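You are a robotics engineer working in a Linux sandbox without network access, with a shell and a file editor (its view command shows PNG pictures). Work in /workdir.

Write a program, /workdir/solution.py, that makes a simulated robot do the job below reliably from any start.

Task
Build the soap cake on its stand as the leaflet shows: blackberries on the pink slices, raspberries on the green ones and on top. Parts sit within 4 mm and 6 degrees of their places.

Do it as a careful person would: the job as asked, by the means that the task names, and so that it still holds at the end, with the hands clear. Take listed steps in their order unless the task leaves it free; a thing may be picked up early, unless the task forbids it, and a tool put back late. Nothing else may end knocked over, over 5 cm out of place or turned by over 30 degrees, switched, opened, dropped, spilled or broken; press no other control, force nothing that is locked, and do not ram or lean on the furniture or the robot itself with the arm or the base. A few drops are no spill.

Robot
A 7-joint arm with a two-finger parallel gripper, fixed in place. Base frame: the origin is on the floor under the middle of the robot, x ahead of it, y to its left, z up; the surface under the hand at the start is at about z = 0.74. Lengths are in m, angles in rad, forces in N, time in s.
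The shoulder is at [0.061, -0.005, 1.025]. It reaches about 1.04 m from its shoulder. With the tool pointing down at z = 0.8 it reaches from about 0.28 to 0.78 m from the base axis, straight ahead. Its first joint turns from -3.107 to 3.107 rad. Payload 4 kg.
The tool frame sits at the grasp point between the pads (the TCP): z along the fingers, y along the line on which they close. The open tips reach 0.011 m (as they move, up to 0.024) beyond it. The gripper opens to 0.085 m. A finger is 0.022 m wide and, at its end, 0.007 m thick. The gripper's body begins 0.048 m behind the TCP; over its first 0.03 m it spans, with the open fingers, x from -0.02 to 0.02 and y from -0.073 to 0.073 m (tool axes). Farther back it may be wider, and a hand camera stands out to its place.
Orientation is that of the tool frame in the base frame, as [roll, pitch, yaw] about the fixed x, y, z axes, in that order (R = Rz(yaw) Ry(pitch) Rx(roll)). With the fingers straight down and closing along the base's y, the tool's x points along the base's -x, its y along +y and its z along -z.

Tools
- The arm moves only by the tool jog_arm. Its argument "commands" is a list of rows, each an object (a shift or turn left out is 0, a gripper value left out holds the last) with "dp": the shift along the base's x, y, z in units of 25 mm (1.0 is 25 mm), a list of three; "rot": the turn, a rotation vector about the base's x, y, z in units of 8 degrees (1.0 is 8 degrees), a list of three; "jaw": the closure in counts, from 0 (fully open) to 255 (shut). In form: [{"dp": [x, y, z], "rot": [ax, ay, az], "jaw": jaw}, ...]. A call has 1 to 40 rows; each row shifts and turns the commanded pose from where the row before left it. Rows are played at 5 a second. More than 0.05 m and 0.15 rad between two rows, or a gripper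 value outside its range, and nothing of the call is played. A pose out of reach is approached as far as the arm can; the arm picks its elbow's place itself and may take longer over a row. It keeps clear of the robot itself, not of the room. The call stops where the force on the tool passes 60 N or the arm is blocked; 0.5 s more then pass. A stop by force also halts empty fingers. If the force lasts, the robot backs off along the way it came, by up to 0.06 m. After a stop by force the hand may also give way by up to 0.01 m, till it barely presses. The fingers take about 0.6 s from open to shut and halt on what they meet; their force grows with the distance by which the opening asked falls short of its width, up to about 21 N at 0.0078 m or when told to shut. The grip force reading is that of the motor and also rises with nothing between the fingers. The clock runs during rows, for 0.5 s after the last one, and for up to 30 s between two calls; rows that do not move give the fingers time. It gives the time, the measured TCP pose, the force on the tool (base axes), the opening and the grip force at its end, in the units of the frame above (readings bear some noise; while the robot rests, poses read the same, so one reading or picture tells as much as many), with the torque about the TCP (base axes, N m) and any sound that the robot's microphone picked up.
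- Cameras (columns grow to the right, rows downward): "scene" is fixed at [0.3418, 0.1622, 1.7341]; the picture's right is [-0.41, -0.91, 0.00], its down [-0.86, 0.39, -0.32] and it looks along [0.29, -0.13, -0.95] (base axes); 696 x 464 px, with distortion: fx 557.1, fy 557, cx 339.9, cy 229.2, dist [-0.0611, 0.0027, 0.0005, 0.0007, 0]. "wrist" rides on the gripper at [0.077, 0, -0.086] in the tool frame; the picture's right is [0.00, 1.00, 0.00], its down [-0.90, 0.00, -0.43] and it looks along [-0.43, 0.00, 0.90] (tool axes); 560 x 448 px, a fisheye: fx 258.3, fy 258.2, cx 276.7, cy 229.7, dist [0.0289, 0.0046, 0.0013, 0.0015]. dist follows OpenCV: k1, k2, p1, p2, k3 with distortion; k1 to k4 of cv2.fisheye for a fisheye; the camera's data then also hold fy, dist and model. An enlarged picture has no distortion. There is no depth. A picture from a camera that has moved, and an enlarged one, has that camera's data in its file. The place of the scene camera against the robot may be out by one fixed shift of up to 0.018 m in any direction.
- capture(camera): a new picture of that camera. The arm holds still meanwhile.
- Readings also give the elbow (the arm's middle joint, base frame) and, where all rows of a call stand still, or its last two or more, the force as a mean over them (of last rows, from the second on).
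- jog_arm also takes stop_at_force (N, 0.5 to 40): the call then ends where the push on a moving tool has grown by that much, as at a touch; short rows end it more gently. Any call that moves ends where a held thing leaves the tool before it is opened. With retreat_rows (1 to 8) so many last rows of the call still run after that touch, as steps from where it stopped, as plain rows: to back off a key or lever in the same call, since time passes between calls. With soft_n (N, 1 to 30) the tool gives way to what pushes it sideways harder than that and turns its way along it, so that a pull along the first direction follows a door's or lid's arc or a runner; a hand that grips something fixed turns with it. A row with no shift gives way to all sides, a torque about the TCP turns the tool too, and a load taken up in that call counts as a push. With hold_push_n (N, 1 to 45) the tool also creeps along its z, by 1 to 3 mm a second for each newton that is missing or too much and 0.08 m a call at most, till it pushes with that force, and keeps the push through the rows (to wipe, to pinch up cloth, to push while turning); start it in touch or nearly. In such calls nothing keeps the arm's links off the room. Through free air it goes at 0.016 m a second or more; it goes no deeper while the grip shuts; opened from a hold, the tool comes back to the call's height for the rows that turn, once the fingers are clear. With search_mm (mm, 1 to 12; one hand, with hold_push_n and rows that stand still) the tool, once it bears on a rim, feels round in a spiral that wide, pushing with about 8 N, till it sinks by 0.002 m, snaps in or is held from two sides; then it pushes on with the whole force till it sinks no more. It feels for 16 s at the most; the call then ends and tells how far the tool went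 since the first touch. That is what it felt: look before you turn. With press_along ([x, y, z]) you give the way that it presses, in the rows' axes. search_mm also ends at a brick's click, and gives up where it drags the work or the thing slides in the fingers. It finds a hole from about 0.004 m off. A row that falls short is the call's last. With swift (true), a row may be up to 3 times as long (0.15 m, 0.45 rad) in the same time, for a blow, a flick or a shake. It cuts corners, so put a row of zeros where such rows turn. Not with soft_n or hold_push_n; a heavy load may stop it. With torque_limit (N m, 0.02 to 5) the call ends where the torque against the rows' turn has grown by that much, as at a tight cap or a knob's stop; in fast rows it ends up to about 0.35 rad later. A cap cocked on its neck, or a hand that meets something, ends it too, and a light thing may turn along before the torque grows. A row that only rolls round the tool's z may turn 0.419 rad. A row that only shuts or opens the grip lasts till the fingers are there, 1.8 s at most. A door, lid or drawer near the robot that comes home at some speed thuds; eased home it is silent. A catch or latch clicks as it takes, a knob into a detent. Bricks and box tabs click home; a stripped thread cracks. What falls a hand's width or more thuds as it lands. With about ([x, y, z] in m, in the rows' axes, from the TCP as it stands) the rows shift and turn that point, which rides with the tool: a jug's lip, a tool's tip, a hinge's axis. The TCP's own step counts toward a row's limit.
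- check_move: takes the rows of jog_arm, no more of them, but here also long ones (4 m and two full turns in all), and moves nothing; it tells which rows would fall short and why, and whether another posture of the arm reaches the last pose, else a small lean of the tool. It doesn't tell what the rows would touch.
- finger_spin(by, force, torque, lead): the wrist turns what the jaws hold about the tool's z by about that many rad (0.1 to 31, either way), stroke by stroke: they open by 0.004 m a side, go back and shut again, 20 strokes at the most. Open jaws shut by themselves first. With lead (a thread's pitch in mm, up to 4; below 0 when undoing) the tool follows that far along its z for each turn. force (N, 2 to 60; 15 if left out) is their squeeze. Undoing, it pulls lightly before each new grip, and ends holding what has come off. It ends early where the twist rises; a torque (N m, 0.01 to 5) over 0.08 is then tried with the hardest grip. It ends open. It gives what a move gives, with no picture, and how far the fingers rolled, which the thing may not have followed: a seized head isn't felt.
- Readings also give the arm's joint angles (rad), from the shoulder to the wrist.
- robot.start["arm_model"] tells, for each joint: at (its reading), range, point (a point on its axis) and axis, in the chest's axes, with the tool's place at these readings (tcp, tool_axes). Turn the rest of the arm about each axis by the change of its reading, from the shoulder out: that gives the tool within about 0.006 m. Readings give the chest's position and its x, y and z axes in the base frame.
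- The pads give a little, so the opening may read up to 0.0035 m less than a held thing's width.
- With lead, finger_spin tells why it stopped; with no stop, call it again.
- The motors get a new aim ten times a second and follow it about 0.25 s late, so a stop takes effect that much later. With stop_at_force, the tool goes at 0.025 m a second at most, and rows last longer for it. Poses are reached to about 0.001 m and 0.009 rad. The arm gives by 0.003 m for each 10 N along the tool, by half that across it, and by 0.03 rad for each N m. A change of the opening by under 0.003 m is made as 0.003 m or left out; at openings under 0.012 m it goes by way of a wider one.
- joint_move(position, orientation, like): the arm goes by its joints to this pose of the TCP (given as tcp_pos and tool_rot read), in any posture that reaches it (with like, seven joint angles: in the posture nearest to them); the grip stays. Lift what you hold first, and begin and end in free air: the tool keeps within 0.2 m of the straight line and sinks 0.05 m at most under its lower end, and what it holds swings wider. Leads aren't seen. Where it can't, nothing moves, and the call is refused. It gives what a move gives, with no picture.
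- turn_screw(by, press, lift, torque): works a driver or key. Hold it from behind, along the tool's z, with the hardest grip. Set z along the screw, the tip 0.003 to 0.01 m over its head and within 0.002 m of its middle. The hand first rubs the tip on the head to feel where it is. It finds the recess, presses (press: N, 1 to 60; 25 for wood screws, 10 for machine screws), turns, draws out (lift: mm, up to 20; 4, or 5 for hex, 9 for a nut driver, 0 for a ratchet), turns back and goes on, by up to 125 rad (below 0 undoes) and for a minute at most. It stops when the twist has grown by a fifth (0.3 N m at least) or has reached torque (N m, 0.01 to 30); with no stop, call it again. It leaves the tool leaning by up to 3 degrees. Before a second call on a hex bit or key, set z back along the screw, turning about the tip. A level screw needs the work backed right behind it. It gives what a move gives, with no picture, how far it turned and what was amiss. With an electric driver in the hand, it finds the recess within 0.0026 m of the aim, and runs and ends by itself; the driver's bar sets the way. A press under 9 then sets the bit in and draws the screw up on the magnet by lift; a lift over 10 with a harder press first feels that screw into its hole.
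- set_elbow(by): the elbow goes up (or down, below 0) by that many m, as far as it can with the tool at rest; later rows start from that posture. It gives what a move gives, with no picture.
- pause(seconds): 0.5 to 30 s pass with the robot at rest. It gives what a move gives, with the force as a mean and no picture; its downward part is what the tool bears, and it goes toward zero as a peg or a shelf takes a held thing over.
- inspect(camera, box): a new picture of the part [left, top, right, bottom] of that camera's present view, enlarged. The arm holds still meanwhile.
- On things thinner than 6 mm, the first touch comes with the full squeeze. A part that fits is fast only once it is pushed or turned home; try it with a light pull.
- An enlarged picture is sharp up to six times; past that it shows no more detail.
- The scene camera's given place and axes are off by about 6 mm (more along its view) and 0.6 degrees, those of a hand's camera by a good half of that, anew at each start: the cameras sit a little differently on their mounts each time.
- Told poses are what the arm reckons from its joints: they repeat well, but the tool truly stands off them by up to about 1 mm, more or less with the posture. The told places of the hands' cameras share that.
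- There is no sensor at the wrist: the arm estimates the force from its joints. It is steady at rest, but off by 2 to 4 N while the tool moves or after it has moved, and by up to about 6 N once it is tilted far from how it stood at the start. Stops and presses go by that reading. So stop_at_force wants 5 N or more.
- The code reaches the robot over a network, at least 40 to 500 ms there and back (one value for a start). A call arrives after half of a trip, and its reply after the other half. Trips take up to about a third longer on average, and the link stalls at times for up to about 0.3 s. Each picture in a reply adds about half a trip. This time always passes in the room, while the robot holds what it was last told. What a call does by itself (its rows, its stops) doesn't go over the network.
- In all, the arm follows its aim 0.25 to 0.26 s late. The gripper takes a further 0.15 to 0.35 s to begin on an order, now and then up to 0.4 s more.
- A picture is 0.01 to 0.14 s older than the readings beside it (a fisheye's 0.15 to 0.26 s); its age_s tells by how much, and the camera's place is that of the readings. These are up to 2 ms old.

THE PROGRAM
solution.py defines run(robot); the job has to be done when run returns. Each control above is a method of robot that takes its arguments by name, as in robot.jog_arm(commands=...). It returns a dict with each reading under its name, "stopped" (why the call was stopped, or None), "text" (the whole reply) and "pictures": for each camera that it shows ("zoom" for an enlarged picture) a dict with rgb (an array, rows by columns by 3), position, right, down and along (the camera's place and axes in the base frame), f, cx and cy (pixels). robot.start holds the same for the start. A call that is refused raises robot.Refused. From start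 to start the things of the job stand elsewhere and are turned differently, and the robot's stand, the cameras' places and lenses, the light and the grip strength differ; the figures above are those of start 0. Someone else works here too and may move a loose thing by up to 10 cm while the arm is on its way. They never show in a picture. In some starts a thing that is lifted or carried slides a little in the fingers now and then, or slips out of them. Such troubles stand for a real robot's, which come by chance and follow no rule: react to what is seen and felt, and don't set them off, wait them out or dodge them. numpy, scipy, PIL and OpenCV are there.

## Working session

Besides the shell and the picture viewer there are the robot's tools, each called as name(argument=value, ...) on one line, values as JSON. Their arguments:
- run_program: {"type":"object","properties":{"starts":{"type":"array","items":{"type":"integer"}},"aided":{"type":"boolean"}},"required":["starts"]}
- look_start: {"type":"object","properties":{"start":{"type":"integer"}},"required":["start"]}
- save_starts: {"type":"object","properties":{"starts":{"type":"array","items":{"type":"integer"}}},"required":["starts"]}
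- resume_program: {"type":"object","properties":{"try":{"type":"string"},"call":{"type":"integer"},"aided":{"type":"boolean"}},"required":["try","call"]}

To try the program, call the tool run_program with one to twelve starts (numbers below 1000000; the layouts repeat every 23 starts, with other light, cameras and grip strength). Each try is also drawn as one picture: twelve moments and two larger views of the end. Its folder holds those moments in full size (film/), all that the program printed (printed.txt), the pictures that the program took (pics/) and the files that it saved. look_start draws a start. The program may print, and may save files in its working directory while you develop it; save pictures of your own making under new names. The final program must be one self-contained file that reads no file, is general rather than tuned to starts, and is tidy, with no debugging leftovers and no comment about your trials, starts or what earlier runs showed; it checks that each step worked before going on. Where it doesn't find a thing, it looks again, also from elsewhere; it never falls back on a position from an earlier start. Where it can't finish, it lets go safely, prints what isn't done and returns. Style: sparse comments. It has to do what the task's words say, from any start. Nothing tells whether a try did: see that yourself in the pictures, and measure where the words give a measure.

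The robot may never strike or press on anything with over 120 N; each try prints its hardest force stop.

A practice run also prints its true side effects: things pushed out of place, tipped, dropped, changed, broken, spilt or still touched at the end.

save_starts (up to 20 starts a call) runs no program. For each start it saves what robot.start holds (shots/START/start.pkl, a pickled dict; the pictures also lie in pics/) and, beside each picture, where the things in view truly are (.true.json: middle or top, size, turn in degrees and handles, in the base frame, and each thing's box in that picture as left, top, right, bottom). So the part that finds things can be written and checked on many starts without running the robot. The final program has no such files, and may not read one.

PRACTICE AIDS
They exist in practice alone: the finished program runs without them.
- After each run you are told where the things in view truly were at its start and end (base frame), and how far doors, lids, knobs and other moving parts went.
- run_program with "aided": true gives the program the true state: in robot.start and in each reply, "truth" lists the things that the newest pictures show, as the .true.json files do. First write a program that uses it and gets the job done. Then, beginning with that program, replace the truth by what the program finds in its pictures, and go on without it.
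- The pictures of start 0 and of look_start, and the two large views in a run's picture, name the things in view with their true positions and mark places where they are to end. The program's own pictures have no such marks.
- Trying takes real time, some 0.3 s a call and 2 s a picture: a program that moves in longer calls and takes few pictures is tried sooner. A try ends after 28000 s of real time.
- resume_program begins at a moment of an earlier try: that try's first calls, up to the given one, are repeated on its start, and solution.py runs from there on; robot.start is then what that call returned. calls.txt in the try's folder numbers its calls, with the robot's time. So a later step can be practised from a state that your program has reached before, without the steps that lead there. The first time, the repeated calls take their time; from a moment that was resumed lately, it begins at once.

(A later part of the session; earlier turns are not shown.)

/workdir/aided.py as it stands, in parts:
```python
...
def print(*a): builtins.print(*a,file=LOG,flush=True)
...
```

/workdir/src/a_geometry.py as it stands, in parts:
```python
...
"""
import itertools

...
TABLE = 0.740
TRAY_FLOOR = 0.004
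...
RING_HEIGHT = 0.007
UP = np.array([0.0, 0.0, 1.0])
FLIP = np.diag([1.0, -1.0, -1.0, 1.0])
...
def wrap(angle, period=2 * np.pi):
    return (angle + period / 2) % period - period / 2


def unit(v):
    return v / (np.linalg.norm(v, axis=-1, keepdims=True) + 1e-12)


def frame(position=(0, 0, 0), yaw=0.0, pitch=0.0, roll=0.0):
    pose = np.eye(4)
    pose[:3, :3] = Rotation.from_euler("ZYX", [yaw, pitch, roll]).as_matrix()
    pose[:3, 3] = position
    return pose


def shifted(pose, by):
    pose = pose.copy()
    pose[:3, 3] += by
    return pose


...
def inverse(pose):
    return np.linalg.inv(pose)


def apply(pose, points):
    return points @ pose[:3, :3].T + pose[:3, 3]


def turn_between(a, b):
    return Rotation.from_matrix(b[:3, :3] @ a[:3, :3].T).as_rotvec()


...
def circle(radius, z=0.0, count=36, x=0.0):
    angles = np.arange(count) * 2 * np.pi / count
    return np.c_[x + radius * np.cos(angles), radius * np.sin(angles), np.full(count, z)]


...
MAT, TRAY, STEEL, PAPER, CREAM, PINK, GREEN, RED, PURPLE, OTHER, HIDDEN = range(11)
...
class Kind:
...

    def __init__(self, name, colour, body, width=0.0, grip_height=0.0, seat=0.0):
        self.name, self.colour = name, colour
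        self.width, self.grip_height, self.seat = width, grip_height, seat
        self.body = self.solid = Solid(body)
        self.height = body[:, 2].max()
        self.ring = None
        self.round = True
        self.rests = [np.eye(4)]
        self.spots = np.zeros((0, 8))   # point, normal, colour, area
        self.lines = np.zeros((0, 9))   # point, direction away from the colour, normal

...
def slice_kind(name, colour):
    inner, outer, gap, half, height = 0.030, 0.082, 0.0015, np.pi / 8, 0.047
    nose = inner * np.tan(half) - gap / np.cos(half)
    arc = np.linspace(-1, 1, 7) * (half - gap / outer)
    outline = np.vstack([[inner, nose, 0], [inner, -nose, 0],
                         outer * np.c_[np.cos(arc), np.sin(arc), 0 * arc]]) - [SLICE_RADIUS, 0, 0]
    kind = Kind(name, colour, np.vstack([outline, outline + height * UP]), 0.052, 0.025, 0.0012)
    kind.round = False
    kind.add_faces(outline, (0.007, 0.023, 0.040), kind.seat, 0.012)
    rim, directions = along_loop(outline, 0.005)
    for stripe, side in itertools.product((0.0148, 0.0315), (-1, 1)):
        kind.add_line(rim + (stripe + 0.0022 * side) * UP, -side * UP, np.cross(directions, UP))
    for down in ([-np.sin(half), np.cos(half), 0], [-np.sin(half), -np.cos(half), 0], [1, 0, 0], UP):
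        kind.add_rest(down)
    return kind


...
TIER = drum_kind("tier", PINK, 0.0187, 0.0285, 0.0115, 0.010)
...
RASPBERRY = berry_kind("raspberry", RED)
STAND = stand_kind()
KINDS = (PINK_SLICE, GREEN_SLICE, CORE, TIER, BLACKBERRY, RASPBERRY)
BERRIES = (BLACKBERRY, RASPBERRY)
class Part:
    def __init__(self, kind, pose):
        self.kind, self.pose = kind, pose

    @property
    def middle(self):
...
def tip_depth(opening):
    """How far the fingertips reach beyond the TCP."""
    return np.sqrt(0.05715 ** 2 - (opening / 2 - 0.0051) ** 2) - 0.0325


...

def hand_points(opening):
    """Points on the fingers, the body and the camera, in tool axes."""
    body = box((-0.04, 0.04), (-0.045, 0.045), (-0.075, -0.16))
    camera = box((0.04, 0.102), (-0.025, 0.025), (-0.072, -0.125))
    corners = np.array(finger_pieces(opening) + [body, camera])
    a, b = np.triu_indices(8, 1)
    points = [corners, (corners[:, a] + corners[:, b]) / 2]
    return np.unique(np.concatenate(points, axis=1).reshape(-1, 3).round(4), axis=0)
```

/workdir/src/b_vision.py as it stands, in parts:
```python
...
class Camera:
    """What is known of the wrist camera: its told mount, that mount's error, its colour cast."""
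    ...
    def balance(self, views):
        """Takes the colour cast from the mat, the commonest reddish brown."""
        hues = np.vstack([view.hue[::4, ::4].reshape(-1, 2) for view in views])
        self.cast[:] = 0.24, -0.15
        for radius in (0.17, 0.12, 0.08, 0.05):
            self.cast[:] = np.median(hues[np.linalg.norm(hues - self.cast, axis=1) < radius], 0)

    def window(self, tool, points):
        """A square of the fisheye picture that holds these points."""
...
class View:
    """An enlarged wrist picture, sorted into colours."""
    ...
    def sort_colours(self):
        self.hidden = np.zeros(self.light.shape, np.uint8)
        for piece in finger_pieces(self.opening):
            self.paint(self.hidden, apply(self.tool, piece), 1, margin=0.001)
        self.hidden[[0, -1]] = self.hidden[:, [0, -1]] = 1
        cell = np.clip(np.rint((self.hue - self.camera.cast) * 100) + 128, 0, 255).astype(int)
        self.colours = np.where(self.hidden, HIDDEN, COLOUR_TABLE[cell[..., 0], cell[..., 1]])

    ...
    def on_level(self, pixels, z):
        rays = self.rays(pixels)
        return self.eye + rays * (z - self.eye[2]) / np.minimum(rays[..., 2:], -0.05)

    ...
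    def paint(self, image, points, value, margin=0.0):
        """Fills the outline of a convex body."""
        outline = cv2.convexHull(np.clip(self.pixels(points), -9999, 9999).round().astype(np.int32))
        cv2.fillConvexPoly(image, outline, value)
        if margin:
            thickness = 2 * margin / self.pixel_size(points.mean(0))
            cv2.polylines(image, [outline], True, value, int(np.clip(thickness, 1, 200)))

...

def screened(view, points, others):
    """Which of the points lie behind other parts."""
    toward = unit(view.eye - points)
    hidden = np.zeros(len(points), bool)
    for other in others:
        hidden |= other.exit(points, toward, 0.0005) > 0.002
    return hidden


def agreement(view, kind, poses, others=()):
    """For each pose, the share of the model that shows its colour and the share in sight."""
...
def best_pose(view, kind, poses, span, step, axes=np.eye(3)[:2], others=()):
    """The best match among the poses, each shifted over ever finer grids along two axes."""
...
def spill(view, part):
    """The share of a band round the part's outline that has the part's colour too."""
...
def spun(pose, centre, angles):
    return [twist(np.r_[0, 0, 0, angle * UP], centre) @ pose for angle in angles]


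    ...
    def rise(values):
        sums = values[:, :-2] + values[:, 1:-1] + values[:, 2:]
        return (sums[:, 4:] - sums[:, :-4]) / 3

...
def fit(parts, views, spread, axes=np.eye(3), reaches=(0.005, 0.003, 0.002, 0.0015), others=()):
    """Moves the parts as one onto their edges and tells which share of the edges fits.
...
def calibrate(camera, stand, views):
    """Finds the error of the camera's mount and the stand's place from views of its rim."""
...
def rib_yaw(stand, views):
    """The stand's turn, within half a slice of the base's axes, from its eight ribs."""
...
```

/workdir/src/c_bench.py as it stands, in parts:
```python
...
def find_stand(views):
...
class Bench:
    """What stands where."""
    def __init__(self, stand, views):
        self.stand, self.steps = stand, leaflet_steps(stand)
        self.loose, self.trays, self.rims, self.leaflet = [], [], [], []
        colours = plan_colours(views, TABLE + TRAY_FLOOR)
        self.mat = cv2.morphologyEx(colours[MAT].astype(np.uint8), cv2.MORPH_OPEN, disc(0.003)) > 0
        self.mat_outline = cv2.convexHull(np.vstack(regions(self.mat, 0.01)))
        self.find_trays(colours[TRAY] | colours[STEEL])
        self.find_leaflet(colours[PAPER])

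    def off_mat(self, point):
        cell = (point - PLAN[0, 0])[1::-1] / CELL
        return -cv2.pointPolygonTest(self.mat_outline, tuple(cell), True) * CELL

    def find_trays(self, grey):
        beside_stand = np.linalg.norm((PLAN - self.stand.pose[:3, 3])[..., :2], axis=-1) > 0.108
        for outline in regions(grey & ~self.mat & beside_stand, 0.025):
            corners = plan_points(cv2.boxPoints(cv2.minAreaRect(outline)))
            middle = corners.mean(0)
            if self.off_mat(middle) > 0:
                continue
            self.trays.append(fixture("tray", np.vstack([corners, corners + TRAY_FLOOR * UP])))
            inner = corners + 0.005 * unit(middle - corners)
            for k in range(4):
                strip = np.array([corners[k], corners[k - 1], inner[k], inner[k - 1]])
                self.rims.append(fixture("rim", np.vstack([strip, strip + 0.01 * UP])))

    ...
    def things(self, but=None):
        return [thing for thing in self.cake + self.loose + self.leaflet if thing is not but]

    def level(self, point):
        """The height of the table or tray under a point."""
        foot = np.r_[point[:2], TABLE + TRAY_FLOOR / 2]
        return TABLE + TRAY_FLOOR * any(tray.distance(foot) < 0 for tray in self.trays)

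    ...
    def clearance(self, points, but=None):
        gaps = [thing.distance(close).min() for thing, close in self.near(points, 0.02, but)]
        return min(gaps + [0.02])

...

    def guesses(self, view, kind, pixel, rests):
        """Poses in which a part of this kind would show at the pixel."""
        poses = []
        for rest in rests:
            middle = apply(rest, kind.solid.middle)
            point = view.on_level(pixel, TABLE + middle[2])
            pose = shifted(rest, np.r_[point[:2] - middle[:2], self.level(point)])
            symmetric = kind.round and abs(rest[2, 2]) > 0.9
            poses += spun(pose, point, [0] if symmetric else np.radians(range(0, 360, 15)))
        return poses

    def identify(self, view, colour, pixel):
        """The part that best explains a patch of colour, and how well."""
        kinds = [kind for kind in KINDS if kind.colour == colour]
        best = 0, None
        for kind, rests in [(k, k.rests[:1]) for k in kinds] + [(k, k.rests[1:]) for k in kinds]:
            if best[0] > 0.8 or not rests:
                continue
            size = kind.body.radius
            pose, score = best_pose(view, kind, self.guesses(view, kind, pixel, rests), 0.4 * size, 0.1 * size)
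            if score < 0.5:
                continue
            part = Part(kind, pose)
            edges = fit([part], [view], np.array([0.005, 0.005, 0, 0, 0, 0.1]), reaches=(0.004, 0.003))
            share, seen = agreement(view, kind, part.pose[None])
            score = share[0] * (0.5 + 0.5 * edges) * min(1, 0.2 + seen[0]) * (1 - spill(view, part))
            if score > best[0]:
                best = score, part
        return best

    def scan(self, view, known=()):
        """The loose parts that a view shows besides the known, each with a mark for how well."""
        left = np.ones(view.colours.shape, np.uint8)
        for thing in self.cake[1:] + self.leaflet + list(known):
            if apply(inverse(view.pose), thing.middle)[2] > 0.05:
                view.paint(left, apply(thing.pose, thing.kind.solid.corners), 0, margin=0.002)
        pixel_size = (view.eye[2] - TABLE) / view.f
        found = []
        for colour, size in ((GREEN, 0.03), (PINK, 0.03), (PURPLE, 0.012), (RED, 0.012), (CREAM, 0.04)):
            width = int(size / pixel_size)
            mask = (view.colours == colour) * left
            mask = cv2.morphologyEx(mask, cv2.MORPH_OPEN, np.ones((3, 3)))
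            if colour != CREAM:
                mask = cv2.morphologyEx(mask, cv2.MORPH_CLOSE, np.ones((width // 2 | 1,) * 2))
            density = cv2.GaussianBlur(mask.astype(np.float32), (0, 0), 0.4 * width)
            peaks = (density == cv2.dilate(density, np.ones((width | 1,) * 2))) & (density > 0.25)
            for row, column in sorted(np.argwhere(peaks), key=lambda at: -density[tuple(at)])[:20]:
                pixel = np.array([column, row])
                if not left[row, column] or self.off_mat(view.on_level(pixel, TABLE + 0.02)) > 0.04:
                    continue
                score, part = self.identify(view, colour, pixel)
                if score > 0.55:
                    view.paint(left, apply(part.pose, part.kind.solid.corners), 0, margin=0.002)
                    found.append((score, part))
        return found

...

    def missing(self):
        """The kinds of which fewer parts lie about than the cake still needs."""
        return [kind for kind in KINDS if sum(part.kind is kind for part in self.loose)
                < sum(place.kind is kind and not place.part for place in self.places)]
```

View /workdir/tmp/a.png

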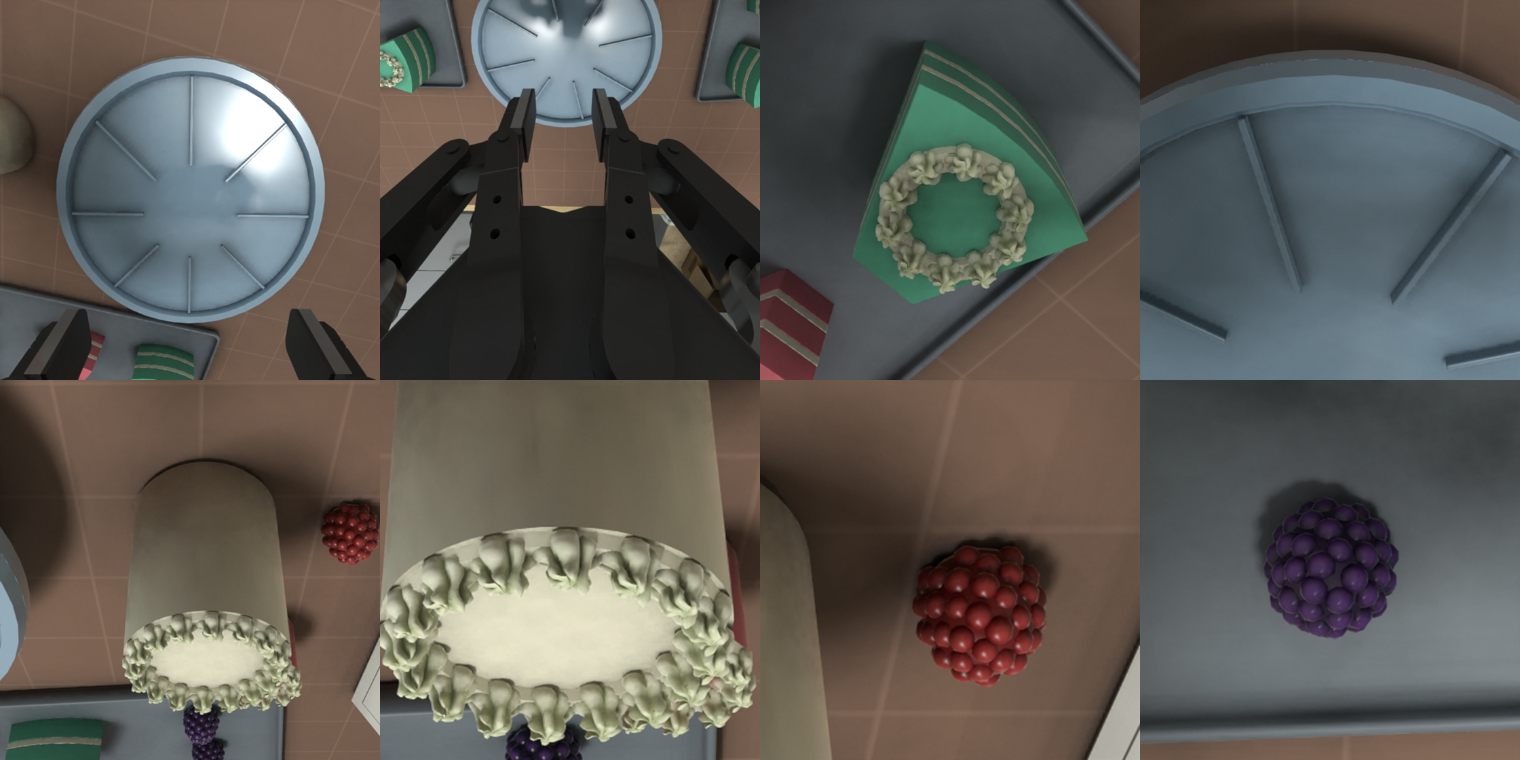

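```bash
cd /workdir && cat > src/d_arm.py <<'E'
# ---------------------------------------------------------------- the arm

SHOULDER = np.array([0.06, 0.0, 1.025])
UPPER_ARM, FOREARM, HAND_LENGTH = 0.421, 0.314, 0.31
FULL_OPENING, JAW_COUNT = 0.0853, 0.000335


class Surprise(Exception):
    """Things are not as expected, so the robot has to look again."""


def hand(position, heading=0.0, lean=0.0, roll=0.0):
    """A tool pose with the fingers down and the camera toward the heading."""
    return frame(position, heading, -lean, roll) @ FLIP


def hand_coordinates(tool):
    """The arguments of hand(), with the heading as the last joint has to take it."""
    heading, pitch, roll = Rotation.from_matrix((tool @ FLIP)[:3, :3]).as_euler("ZYX")
    bearing = np.arctan2(tool[1, 3], tool[0, 3] - SHOULDER[0])
    return np.r_[tool[:3, 3], bearing + wrap(heading - bearing), -pitch, roll]


def strain(tool):
    """How near a pose is to what the arm can do with its elbow up; 1 is the limit."""
    wrist = tool[:3, 3] - HAND_LENGTH * tool[:3, 2] - SHOULDER
    span = np.linalg.norm(wrist)
    cosine = (FOREARM ** 2 + span ** 2 - UPPER_ARM ** 2) / (2 * FOREARM * span)
    slope = np.arcsin(wrist[2] / span) - np.arccos(np.clip(cosine, -1, 1))
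    forearm = np.cos(slope) * unit(wrist * [1, 1, 0]) + np.sin(slope) * UP
    bend = np.arccos(forearm @ tool[:3, 2])
    axis = np.cross(forearm, tool[:3, 2])
    roll = np.arctan2(axis @ tool[:3, 0], -axis @ tool[:3, 1])
    return max((span - 0.6) / 0.108, (0.45 - span) / 0.15, abs(bend - 1.15) / 0.83, abs(roll) / 2.9)


def between(start, end, step=0.03):
    """Poses from start to end that are a row apart, turning the way the wrist can."""
    start, end = hand_coordinates(start), hand_coordinates(end)
    rows = max(np.linalg.norm((end - start)[:3]) / step, abs(end - start)[3:].sum() / 0.135)
    return [hand(c[:3], *c[3:]) for c in np.linspace(start, end, int(rows) + 2)]


class Arm:
    def __init__(self, robot):
        self.robot, self.state = robot, robot.start
        self.camera = Camera(robot.start["pictures"]["wrist"], self.pose)

    @property
    def pose(self):
        return frame(self.state["tcp_pos"], *self.state["tool_rot"][::-1])

    @property
    def opening(self):
        return self.state["grip_width"]

    def unwind(self):
        """Takes the posture in which the wrist can turn equally far both ways."""
        self.state = self.robot.joint_move(position=[0.5, 0.0, 1.05], orientation=[np.pi, 0.0, 0.0],
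                                           like=[0.0, 0.6, 0.0, 1.4, 0.0, 1.1, 0.0])

    def raise_elbow(self):
        """Keeps the elbow over the arm, clear of the things beside the robot."""
        wrist = self.pose[:3, 3] - HAND_LENGTH * self.pose[:3, 2]
        sideways = unit(np.cross(wrist - SHOULDER, UP))
        if abs((self.state["elbow"] - SHOULDER) @ sideways) > 0.05:
            self.state = self.robot.set_elbow(by=0.2)

    def follow(self, poses, step=0.045, **options):
        """Goes through the poses in one call; false if it was stopped on the way."""
        rows = []
        for last, pose in zip([self.pose] + poses, poses):
            shift, turn = pose[:3, 3] - last[:3, 3], turn_between(last, pose)
            count = int(max(np.linalg.norm(shift) / step, np.linalg.norm(turn) / 0.148)) + 1
            rows += count * [{"dp": (shift / count / 0.025).tolist(),
                              "rot": (turn / count / np.radians(8)).tolist()}]
        self.state = self.robot.jog_arm(commands=rows, **options)
        return not self.state["stopped"]

    def feel_to(self, pose, step=0.005):
        """Goes slowly to the pose; false if it met something."""
        step = max(step, np.linalg.norm(pose[:3, 3] - self.pose[:3, 3]) / 35)
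        return self.follow([pose, pose], step, stop_at_force=7)

    def settle(self, pose, point, within):
        """Corrects till a point that rides with the tool is where the pose puts it."""
        for _ in range(8):
            miss = (apply(self.pose, point) - apply(pose, point)) * [1, 1, 0.5]
            if np.linalg.norm(miss) < within and np.linalg.norm(turn_between(self.pose, pose)) < 0.012:
                break
            if not self.feel_to(pose):
                return False
        return True

    def set_opening(self, opening):
        jaw = int(np.clip(round((FULL_OPENING - opening) / JAW_COUNT), 0, 255))
        self.state = self.robot.jog_arm(commands=[{"jaw": jaw}, {}])

    def enlarge(self, window):
        reply = self.robot.inspect(camera="wrist", box=window)
        return View(self.camera, reply["pictures"]["zoom"], self.opening)

    def look_at(self, points):
        return self.enlarge(self.camera.window(self.pose, points))

    def viewpoint(self, point, distance, heading=0.0, lean=0.0, aside=0.1):
        """The tool pose from which the point shows clear of the fingers at that distance."""
        tool = hand((0, 0, 0), heading, lean)
        sight = distance * np.array([0, -np.sin(aside), np.cos(aside)])
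        return shifted(tool, point - apply(tool @ self.camera.mount, sight))


E
cat > src/e_job.py <<'E'
# ---------------------------------------------------------------- the job

LOOKOUTS = [(0.46, 0.15), (0.62, 0.32), (0.70, 0.05), (0.64, -0.28), (0.46, -0.25)]
MORE_LOOKOUTS = [(0.56, -0.08), (0.70, -0.14), (0.69, 0.22), (0.52, 0.42), (0.40, 0.30), (0.40, 0.0),
                 (0.52, -0.38)]
OVERVIEW = [117, 50, 437, 370]
LOOKOUT_HEIGHT, CAMERA_DOWN = 1.05, 0.44
HOVER, PLAY = 0.07, 0.012


def grips(part):
    """Tool poses in the part's axes that hold it by its sides, upright or leaning."""
    kind = part.kind
    turns = np.radians(range(0, 360, 20)) if kind.round else (-np.pi / 2, np.pi / 2)
    leans = (0, 0.15, 0.3, 0.45, 0.6) if kind.round else (0, -0.15, 0.15, -0.3, 0.3)
    for turn, lean in itertools.product(turns, leans):
        aside = 0.009 * np.sin(lean)
        depth = (kind.grip_depth - (0.011 - abs(aside)) * abs(np.sin(lean))) / np.cos(lean)
        pads = hand((kind.grip_height + kind.grip_depth) * UP, turn, lean)
        yield pads @ frame((aside, 0, depth - tip_depth(kind.width))), abs(lean)


def surroundings(part, margin):
    size = part.kind.solid.radius + margin
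    return part.middle + size * np.vstack([np.eye(3), -np.eye(3)])


class Job:
    def __init__(self, robot):
        self.arm = Arm(robot)
        self.bench = None
        self.held = self.in_hand = None

    # -- moving

    def outline(self):
        """Points on the hand and what it holds, in tool axes."""
        points = hand_points(self.arm.opening)
        if self.held:
            points = np.vstack([points, apply(self.in_hand, self.held.kind.solid.corners)])
        return points

    def check_hold(self):
        if self.held and self.arm.opening < 0.6 * self.held.kind.width:
            raise Surprise(f"the {self.held.kind.name} slipped out of the fingers")

    def travel(self, goal):
        """Goes straight up, over all things and straight down to the goal."""
        path = between(self.arm.pose, goal)
        heights = np.array([pose[2, 3] for pose in path])
        if self.bench:
            outline = self.outline()
            heights += [self.bench.headroom(apply(pose, outline), self.held) for pose in path]
        apart = abs(np.arange(len(path)) - np.arange(len(path))[:, None])
        heights = (heights - 0.02 * np.maximum(apart - 1, 0)).max(1)
        path = [shifted(pose, (z - pose[2, 3]) * UP) for pose, z in zip(path, heights)]
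        path = path[:1] + path + [path[-1], goal, goal]
        for leg in np.array_split(path, len(path) // 20 + 1):
            self.arm.raise_elbow()
            arrived = self.arm.follow(list(leg))
            self.check_hold()
            if not arrived:
                raise Surprise(f"the arm was stopped: {self.arm.state['stopped']}")

    def overview(self, spot):
        self.travel(hand((*spot, LOOKOUT_HEIGHT), 0, CAMERA_DOWN))
        return self.arm.enlarge(OVERVIEW)

    # -- finding things

    def prepare(self):
        """Looks the bench over and, on the stand's rim, finds how the camera sits."""
        arm = self.arm
        arm.unwind()
        views = [self.overview(spot) for spot in LOOKOUTS]
        arm.camera.balance(views)
        for view in views:
            view.sort_colours()
        stand = find_stand(views)
        centre = stand.pose[:3, 3] + STAND.height * UP
        close = []
        for heading, lean, distance in ((0, 0, 0.26), (-1.7, 0, 0.22), (0, CAMERA_DOWN, 0.2), (0, -0.1, 0.2),
                                        (1.7, 0, 0.22)):
            self.travel(arm.viewpoint(centre, distance, heading, lean))
            close.append(arm.look_at(centre + circle(0.115)))
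        if calibrate(arm.camera, stand, close) < 0.4:
            raise Surprise("the stand is not to be seen")
        stand.pose = frame(stand.pose[:3, 3], rib_yaw(stand, close))
        for view in views:
            view.sort_colours()
        self.bench = Bench(stand, views)
        for view in views:
            self.bench.take_stock(view)

    def search(self):
        """Looks from more and more places till all parts still needed are found."""
        here = self.arm.pose[:2, 3]
        for spot in sorted(LOOKOUTS, key=lambda spot: np.linalg.norm(spot - here)) + MORE_LOOKOUTS:
            if not self.bench.missing():
                return
            self.bench.take_stock(self.overview(spot))

    def sight(self, part, span):
        """Finds a loose part anew from close by."""
        view = self.arm.look_at(surroundings(part, span))
        others = self.bench.things(but=part)
        turns = [0] if part.kind.round else np.radians([-16, -8, 0, 8, 16])
        part.pose = best_pose(view, part.kind, spun(part.pose, part.middle, turns), span, span / 4,
                              others=others)[0]
        edges = fit([part], [view], np.array([0.003, 0.003, 0, 0, 0, 0.1 * (not part.kind.round)]), others=others)
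        share = agreement(view, part.kind, part.pose[None], others)[0][0]
        note("sight", view, [part], share=share, edges=edges)
        if share < 0.65 or edges < 0.4:
            self.bench.loose.remove(part)
            raise Surprise(f"the {part.kind.name} is not where it was")

    def sight_held(self, view):
        """Finds how the held part sits in the fingers."""
        part, axes = self.held, view.tool[:3, :3]
        part.pose = before = view.tool @ self.in_hand
        others = self.bench.things(but=part)
        pose = best_pose(view, part.kind, [part.pose], 0.009, 0.003, axes.T[::2], others)[0]
        if np.linalg.norm(pose - part.pose) > 0.003:
            part.pose = pose
        spread = np.array([0.004, 0.001, 0.002, 0.005, 0.05, 0.01])
        if part.kind in BERRIES:
            spread[3:] = 0
        edges = fit([part], [view], spread, axes, others=others)
        self.in_hand = inverse(view.tool) @ part.pose
        note("held", view, [part], edges=edges, share=agreement(view, part.kind, part.pose[None], others)[0][0],
             shift=(part.middle - apply(before, part.kind.solid.middle)) @ axes * 1000,
             turn=np.degrees(turn_between(before, part.pose) @ axes))

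    def sight_cake(self, views):
        """Finds where the cake stands as seen from here."""
        before = self.bench.stand.pose
        others = self.bench.loose + [self.held] * bool(self.held)
        edges = fit(self.bench.cake, views, np.array([0.002, 0.002, 0.001, 0, 0, 0]), others=others)
        note("cake", views[0], self.bench.cake, edges=edges, shift=(self.bench.stand.pose - before)[:3, 3] * 1000)

    # -- planning

    def effort(self, part, pose, grip, opening):
        """How awkward it is to hold the part so at this pose; infinite where it can't be done."""
        tool = pose @ grip
        reach = max(strain(tool), strain(shifted(tool, HOVER * UP)))
        if reach > 1:
            return np.inf
        gap = self.bench.clearance(apply(tool, hand_points(opening)), but=part)
        if gap < 0.001:
            return np.inf
        eye = (tool @ self.arm.camera.mount)[:3, 3]
        hidden = screened(eye, apply(pose, part.kind.body.corners), self.bench.things(but=part)).mean()
        return reach ** 2 + reach ** 8 + 0.004 / gap + 2 * hidden

    def best_seat(self, part, place, grip):
        """The effort of the best way to set the part in its place, that way's pose in the place's axes."""
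        best = np.inf, None
        opening = part.kind.width + 0.008
        for turn in np.radians(range(0, 360, 20)) if part.kind.round else [0]:
            seat = frame(yaw=turn)
            if part.kind in BERRIES:
                tips = apply(grip, hand_points(part.kind.width))[:, 2].min()
                seat[2, 3] = max(RING_HEIGHT + 0.0012 - tips, 0)
            effort = self.effort(part, place.pose @ seat, grip, opening)
            if effort < best[0]:
                best = effort, seat
        return best

    def choose(self, parts, places):
        """The easiest part, grip and place."""
        options = []
        for part in parts:
            for grip, lean in grips(part):
                effort = self.effort(part, part.pose, grip, part.kind.width + PLAY) + 3 * lean
                options.append((effort, part, grip))
        best = np.inf, None
        for effort, part, grip in sorted(options, key=lambda option: option[0])[:8]:
            for place in places:
                total = effort + self.best_seat(part, place, grip)[0]
                if total < best[0]:
                    best = total, (part, grip, place)
        note("choose", effort=best[0])
        return best[1]

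    # -- handling

    def pick(self, part, grip):
        arm = self.arm
        arm.set_opening(part.kind.width + PLAY)
        self.travel(shifted(part.pose @ grip, HOVER * UP))
        self.sight(part, 0.012)
        for height in (HOVER / 2, 0):
            if not arm.feel_to(shifted(part.pose @ grip, height * UP)):
                raise Surprise("the fingers met something")
            self.sight(part, 0.006)
        arm.settle(part.pose @ grip, np.zeros(3), 0.0012)
        arm.set_opening(0)
        note("gripped", opening=arm.opening, miss=(inverse(arm.pose) @ part.pose @ grip)[:3, 3] * 1000)
        if abs(arm.opening - part.kind.width) > 0.003:
            arm.set_opening(part.kind.width + PLAY)
            raise Surprise(f"the {part.kind.name} is not held well")
        self.bench.loose.remove(part)
        self.held, self.in_hand = part, inverse(grip)
        self.sight_held(arm.look_at(surroundings(part, 0.005)))

    def put(self, place):
        arm, part = self.arm, self.held
        seat = self.best_seat(part, place, inverse(self.in_hand))[1]

        def tool(height):
            return shifted(place.pose @ seat @ inverse(self.in_hand), height * UP)

        entry = self.bench.rise(apply(place.pose @ seat, part.kind.body.corners) + 0.003 * UP, 0.003) + 0.003
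        self.travel(tool(entry + 0.012))
        for attempt in range(4):
            view = arm.look_at(np.vstack([surroundings(part, 0.0) - part.middle + arm.pose[:3, 3],
                                          place.pose[:3, 3] + circle(0.09)]))
            self.sight_held(view)
            self.sight_cake([view])
            foot = self.in_hand[:3, 3]
            clear = arm.settle(tool(entry), foot, 0.0007)
            if clear and not part.kind.round:
                clear = arm.settle(tool(0.007), foot, 0.0004)
            self.check_hold()
            if clear:
                arm.feel_to(tool(0 if part.kind in BERRIES else -0.001), 0.002)
            self.check_hold()
            short = (arm.pose - tool(0))[:3, 3]
            note("put", short=short * 1000, entry=entry * 1000, force=arm.state["force"])
            if short[2] < 0.0015:
                break
            arm.follow([tool(entry + 0.012)] * 2)
        part.pose = arm.pose @ self.in_hand
        arm.set_opening(part.kind.width + 0.008)
        self.held = None
        part.pose = place.pose
        place.part = part
        arm.follow([shifted(arm.pose, 0.04 * UP)] * 2, 0.015)
        view = arm.look_at(place.pose[:3, 3] + circle(0.08))
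        self.sight_cake([view])
        probe = Part(part.kind, part.pose)
        edges = fit([probe], [view], np.array([0.003, 0.003, 0.002, 0.03, 0.03, 0.03]), others=self.bench.things(but=part))
        note("placed", view, [probe], edges=edges, miss=(inverse(place.pose) @ probe.pose)[:3, 3] * 1000,
             turn=np.degrees(turn_between(place.pose, probe.pose) @ place.pose[:3, :3]))

    def build(self):
        bench = self.bench
        for _ in range(60):
            places = bench.next_places()
            if not places:
                return
            try:
                self.search()
                part, grip, place = self.choose(bench.parts_for(places[0]), places)
                self.pick(part, grip)
                self.put(place)
            except Surprise as surprise:
                note("surprise", why=str(surprise))
                self.held = None
                self.arm.set_opening(self.arm.opening + 0.01)


def run(robot):
    job = Job(robot)
    job.prepare()
    job.build()
    job.overview(LOOKOUTS[0])
E
python - <<'E'
p='/workdir/src/a_geometry.py'; s=open(p).read()
s=s.replace('''    def __init__(self, name, colour, body, width=0.0, grip_height=0.0, seat=0.0):
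        self.name, self.colour = name, colour
        self.width, self.grip_height, self.seat = width, grip_height, seat
''','''    def __init__(self, name, colour, body, width=0.0, grip_height=0.0, grip_depth=0.007, seat=0.0):
        self.name, self.colour, self.width, self.seat = name, colour, width, seat
        self.grip_height, self.grip_depth = grip_height, grip_depth
''')
s=s.replace("0.052, 0.025, 0.0012)","0.052, 0.025, 0.011, 0.0012)")
s=s.replace("def hand_points(opening):","@functools.lru_cache(maxsize=64)\ndef hand_points(opening):").replace("import itertools","import functools\nimport itertools")
open(p,'w').write(s)
p='/workdir/src/b_vision.py'; s=open(p).read()
s=s.replace('''def screened(view, points, others):
    """Which of the points lie behind other parts."""
    toward = unit(view.eye - points)''','''def screened(eye, points, others):
    """Which of the points lie behind other parts."""
    toward = unit(eye - points)''').replace("screened(view, ","screened(view.eye, ")
open(p,'w').write(s)
p='/workdir/src/c_bench.py'; s=open(p).read()
old=s[s.index('    def scan(self'):s.index('    def missing')]
new='''    def scan(self, view, known):
        """The loose parts that a view shows besides the known."""
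        left = np.ones(view.colours.shape, np.uint8)
        for thing in self.cake[1:] + self.leaflet + known:
            if apply(inverse(view.pose), thing.middle)[2] > 0.05:
                view.paint(left, apply(thing.pose, thing.kind.solid.corners), 0, margin=0.002)
        pixel_size = (view.eye[2] - TABLE) / view.f
        found = []
        for colour, size in ((GREEN, 0.03), (PINK, 0.03), (PURPLE, 0.012), (RED, 0.012), (CREAM, 0.04)):
            width = int(size / pixel_size)
            mask = (view.colours == colour) * left
            mask = cv2.morphologyEx(mask, cv2.MORPH_OPEN, np.ones((3, 3)))
            if colour != CREAM:
                mask = cv2.morphologyEx(mask, cv2.MORPH_CLOSE, np.ones((width // 2 | 1,) * 2))
            density = cv2.GaussianBlur(mask.astype(np.float32), (0, 0), 0.4 * width)
            peaks = (density == cv2.dilate(density, np.ones((width | 1,) * 2))) & (density > 0.25)
            for row, column in sorted(np.argwhere(peaks), key=lambda at: -density[tuple(at)])[:20]:
                pixel = np.array([column, row])
                if not left[row, column] or self.off_mat(view.on_level(pixel, TABLE + 0.02)) > 0.04:
                    continue
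                part = self.identify(view, colour, pixel)
                if part:
                    view.paint(left, apply(part.pose, part.kind.solid.corners), 0, margin=0.002)
                    found.append(part)
        return found

    def take_stock(self, view):
        """Brings the list of loose parts up to date with what a view shows."""
        kept = []
        for part in self.loose:
            share, seen = agreement(view, part.kind, part.pose[None], self.things(but=part))
            if share[0] > 0.3 or seen[0] < 0.6:
                kept.append(part)
        found = self.scan(view, [part for part in kept if part.match > 0.85])
        self.loose = []
        for part in sorted(kept + found, key=lambda part: -part.match):
            if all(other.distance(part.middle) > 0.003 and part.distance(other.middle) > 0.003
                   for other in self.things()):
                self.loose.append(part)

    def next_places(self):
        """The empty places of the first step that isn't done."""
        for step in self.steps:
            empty = [place for place in step if not place.part]
            if empty:
                return empty
        return []

    def parts_for(self, place):
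        """The parts for a place. The raspberry that lies apart from the trays is kept for the top."""
        parts = [part for part in self.loose if part.kind is place.kind]
        if place.kind is RASPBERRY and len(parts) > 1:
            if self.spare_spot is None:
                self.spare_spot = max((part.middle for part in parts), key=self.off_trays)
            parts.sort(key=lambda part: np.linalg.norm(part.middle - self.spare_spot))
            return parts[:1] if place.base.kind is TIER else parts[1:]
        return parts

'''
s=s.replace(old,new)
s=s.replace('''        self.loose, self.trays, self.rims, self.leaflet = [], [], [], []
''','''        self.loose, self.trays, self.rims, self.leaflet = [], [], [], []
        self.spare_spot = None
''')
s=s.replace('''    def find_trays(self''','''    def off_trays(self, point):
        foot = np.r_[point[:2], TABLE + TRAY_FLOOR / 2]
        return min([tray.distance(foot) for tray in self.trays] + [1.0])

    def find_trays(self''')
s=s.replace('''        foot = np.r_[point[:2], TABLE + TRAY_FLOOR / 2]
        return TABLE + TRAY_FLOOR * any(tray.distance(foot) < 0 for tray in self.trays)''','''        return TABLE + TRAY_FLOOR * (self.off_trays(point) < 0)''')
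s=s.replace('''    def guesses(self''','''    def headroom(self, points, but=None):
        """How far the points have to go up to pass over all things, even ones that were moved."""
        return max(self.rise(points, 0.012, but), TABLE + 0.07 - points[:, 2].min())

    def guesses(self''')
old=s[s.index('    def identify(self'):s.index('    def scan(self')]
new='''    def identify(self, view, colour, pixel):
        """The part that best explains a patch of colour, if any does."""
        kinds = [kind for kind in KINDS if kind.colour == colour]
        best = None
        for kind, rests in [(k, k.rests[:1]) for k in kinds] + [(k, k.rests[1:]) for k in kinds]:
            if not rests or (best and best.match > 0.8):
                continue
            size = kind.body.radius
            pose, score = best_pose(view, kind, self.guesses(view, kind, pixel, rests), 0.4 * size, 0.1 * size)
            if score < 0.5:
                continue
            part = Part(kind, pose)
            edges = fit([part], [view], np.array([0.005, 0.005, 0, 0, 0, 0.1]), reaches=(0.004, 0.003))
            share, seen = agreement(view, kind, part.pose[None])
            part.match = share[0] * (0.5 + 0.5 * edges) * min(1, 0.2 + seen[0]) * (1 - spill(view, part))
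            if part.match > (best.match if best else 0.55):
                best = part
        return best

'''
s=s.replace(old,new)
open(p,'w').write(s)
p='/workdir/src/a_geometry.py'; s=open(p).read()
s=s.replace('''        self.kind, self.pose = kind, pose
''','''        self.kind, self.pose = kind, pose
        self.match = 1.0
''')
open(p,'w').write(s)
E
cat > src/z_debug.py <<'E'


# DEBUG TAIL
import pickle, time, traceback
_LOG = open("log.txt", "w")
_NOTES, _PICS, _JOB = [], [], []
np.set_printoptions(suppress=True, linewidth=220, precision=2)


def _fmt(v):
    if isinstance(v, (float, np.floating)):
        return f"{v:.4g}" if abs(v) < 0.1 else f"{v:.2f}"
    if isinstance(v, (np.ndarray, list)):
        return "[" + " ".join(f"{x:.1f}" for x in np.ravel(v)) + "]"
    return str(v)


def note(tag, view=None, parts=(), **values):
    job = _JOB[0]
    name = parts[0].kind.name if parts else ""
    where = (parts[0].middle * 1000).round(1).tolist() if parts else ""
    print(f"c{_Spy.calls} {tag} {'v%d' % view.index if view else ''} {name} {where}",
          *[f"{k}={_fmt(v)}" for k, v in values.items()], file=_LOG, flush=True)
    _NOTES.append(dict(tag=tag, call=_Spy.calls, view=view and view.index, values=values,
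                       parts=[(p.kind.name, p.pose) for p in parts], in_hand=job.in_hand,
                       cake=job.bench and [(p.kind.name, p.pose) for p in job.bench.cake],
                       loose=job.bench and [(p.kind.name, p.pose) for p in job.bench.loose],
                       held=job.held and (job.held.kind.name, job.held.pose)))


class _Spy:
    calls = 0

    def __init__(self, robot):
        self.robot, self.start = robot, robot.start

    def __getattr__(self, name):
        def call(**kw):
            reply = getattr(self.robot, name)(**kw)
            _Spy.calls += 1
            if name == "inspect":
                pic = dict(reply["pictures"]["zoom"])
                pic["rgb"] = cv2.imencode(".png", pic["rgb"])[1]
                _PICS.append(dict(pic=pic, truth=reply.get("truth"), w=_JOB[0].arm.opening))
            elif reply.get("stopped") or "sound" in reply["text"]:
                print(f"c{_Spy.calls}   STOP {name}", reply["stopped"], reply["tcp_pos"], reply["force"],
                      [l for l in reply["text"].split("\n") if "sound" in l], file=_LOG, flush=True)
            if "tcp_pos" in reply:
                _NOTES.append(dict(tag="call", name=name, call=_Spy.calls, kw=kw,
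                                   reply={k: v for k, v in reply.items() if k not in ("pictures", "truth", "text")}))
            return reply
        return call


_view_init, _job_init, _run = View.__init__, Job.__init__, run


def _vinit(self, *a):
    _view_init(self, *a)
    self.index = len(_PICS) - 1


def _jinit(self, robot):
    _JOB.append(self)
    _job_init(self, robot)


View.__init__, Job.__init__ = _vinit, _jinit


def run(robot):
    t0 = time.process_time()
    try:
        _run(_Spy(robot))
    except Exception:
        traceback.print_exc(file=_LOG)
        print("CRASH")
    cam = _JOB[0].arm.camera
    print("calls", _Spy.calls, "pics", len(_PICS), "cpu", round(time.process_time() - t0), "sim", _JOB[0].arm.state["time_s"], file=_LOG, flush=True)
    pickle.dump(dict(notes=_NOTES, pics=_PICS, camera=dict(vars(cam))), open("log.pkl", "wb"))
E
cat > mk.sh <<'E'
#!/bin/bash
cd /workdir && cat src/[a-y]_*.py src/z_debug.py $1 > solution.py && python -m py_compile solution.py && wc -l solution.py
E
chmod +x mk.sh; ./mk.sh
```

```text
1330 solution.py
```

run_program(starts=[0], aided=true)

```text
start 0: the program ran to its end; ended at 573 s after 392 calls; force stops 0; side effects: none; picture: runs/010_start0/film.png
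truly, at the start (base frame, m): cake stand middle [0.55, 0.033, 0.766], turned -98.0 degrees; pink cake slice middle [0.532, 0.317, 0.771], turned 90.0 degrees; soap blackberry middle [0.722, 0.343, 0.754], turned -90.0 degrees; green cake slice middle [0.629, 0.317, 0.771], turned 90.0 degrees; big soap raspberry middle [0.722, 0.243, 0.754], turned -90.0 degrees; pink cake slice middle [0.532, -0.29, 0.771], turned -84.0 degrees; soap blackberry middle [0.722, 0.293, 0.754], turned -90.0 degrees; green cake slice middle [0.618, -0.183, 0.771], turned 96.0 degrees; big soap raspberry middle [0.722, 0.193, 0.754], turned -90.0 degrees; pink cake slice middle [0.629, -0.28, 0.771], turned -84.0 degrees; soap blackberry middle [0.708, -0.147, 0.754], turned -84.0 degrees; green cake slice middle [0.522, -0.193, 0.771], turned 96.0 degrees; big soap raspberry middle [0.719, -0.246, 0.754], turned -84.0 degrees; pink cake slice middle [0.629, 0.219, 0.771], turned -90.0 degrees; soap blackberry middle [0.713, -0.197, 0.754], turned -84.0 degrees; green cake slice middle [0.532, 0.219, 0.771], turned -90.0 degrees
truly, at the end (base frame, m): cake stand middle [0.55, 0.033, 0.766], turned -98.0 degrees; pink cake slice middle [0.558, 0.088, 0.813], turned 82.0 degrees; soap blackberry middle [0.495, 0.041, 0.844], turned -133.0 degrees; green cake slice middle [0.505, 0.0, 0.813], turned -143.0 degrees; big soap raspberry middle [0.584, -0.014, 0.844], turned 179.0 degrees; pink cake slice middle [0.607, 0.024, 0.813], turned -8.0 degrees; soap blackberry middle [0.541, -0.025, 0.844], turned -32.0 degrees; green cake slice middle [0.594, 0.066, 0.813], turned 37.0 degrees; big soap raspberry middle [0.516, 0.078, 0.844], turned 142.0 degrees; pink cake slice middle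 [0.495, 0.041, 0.813], turned 172.0 degrees; soap blackberry middle [0.61, 0.024, 0.844], turned 168.0 degrees; green cake slice middle [0.517, 0.078, 0.813], turned 127.0 degrees; big soap raspberry middle [0.595, 0.067, 0.844], turned -24.0 degrees; pink cake slice middle [0.542, -0.023, 0.813], turned -98.0 degrees; soap blackberry middle [0.559, 0.09, 0.844], turned -2.0 degrees; green cake slice middle [0.585, -0.013, 0.813], turned -53.0 degrees
```

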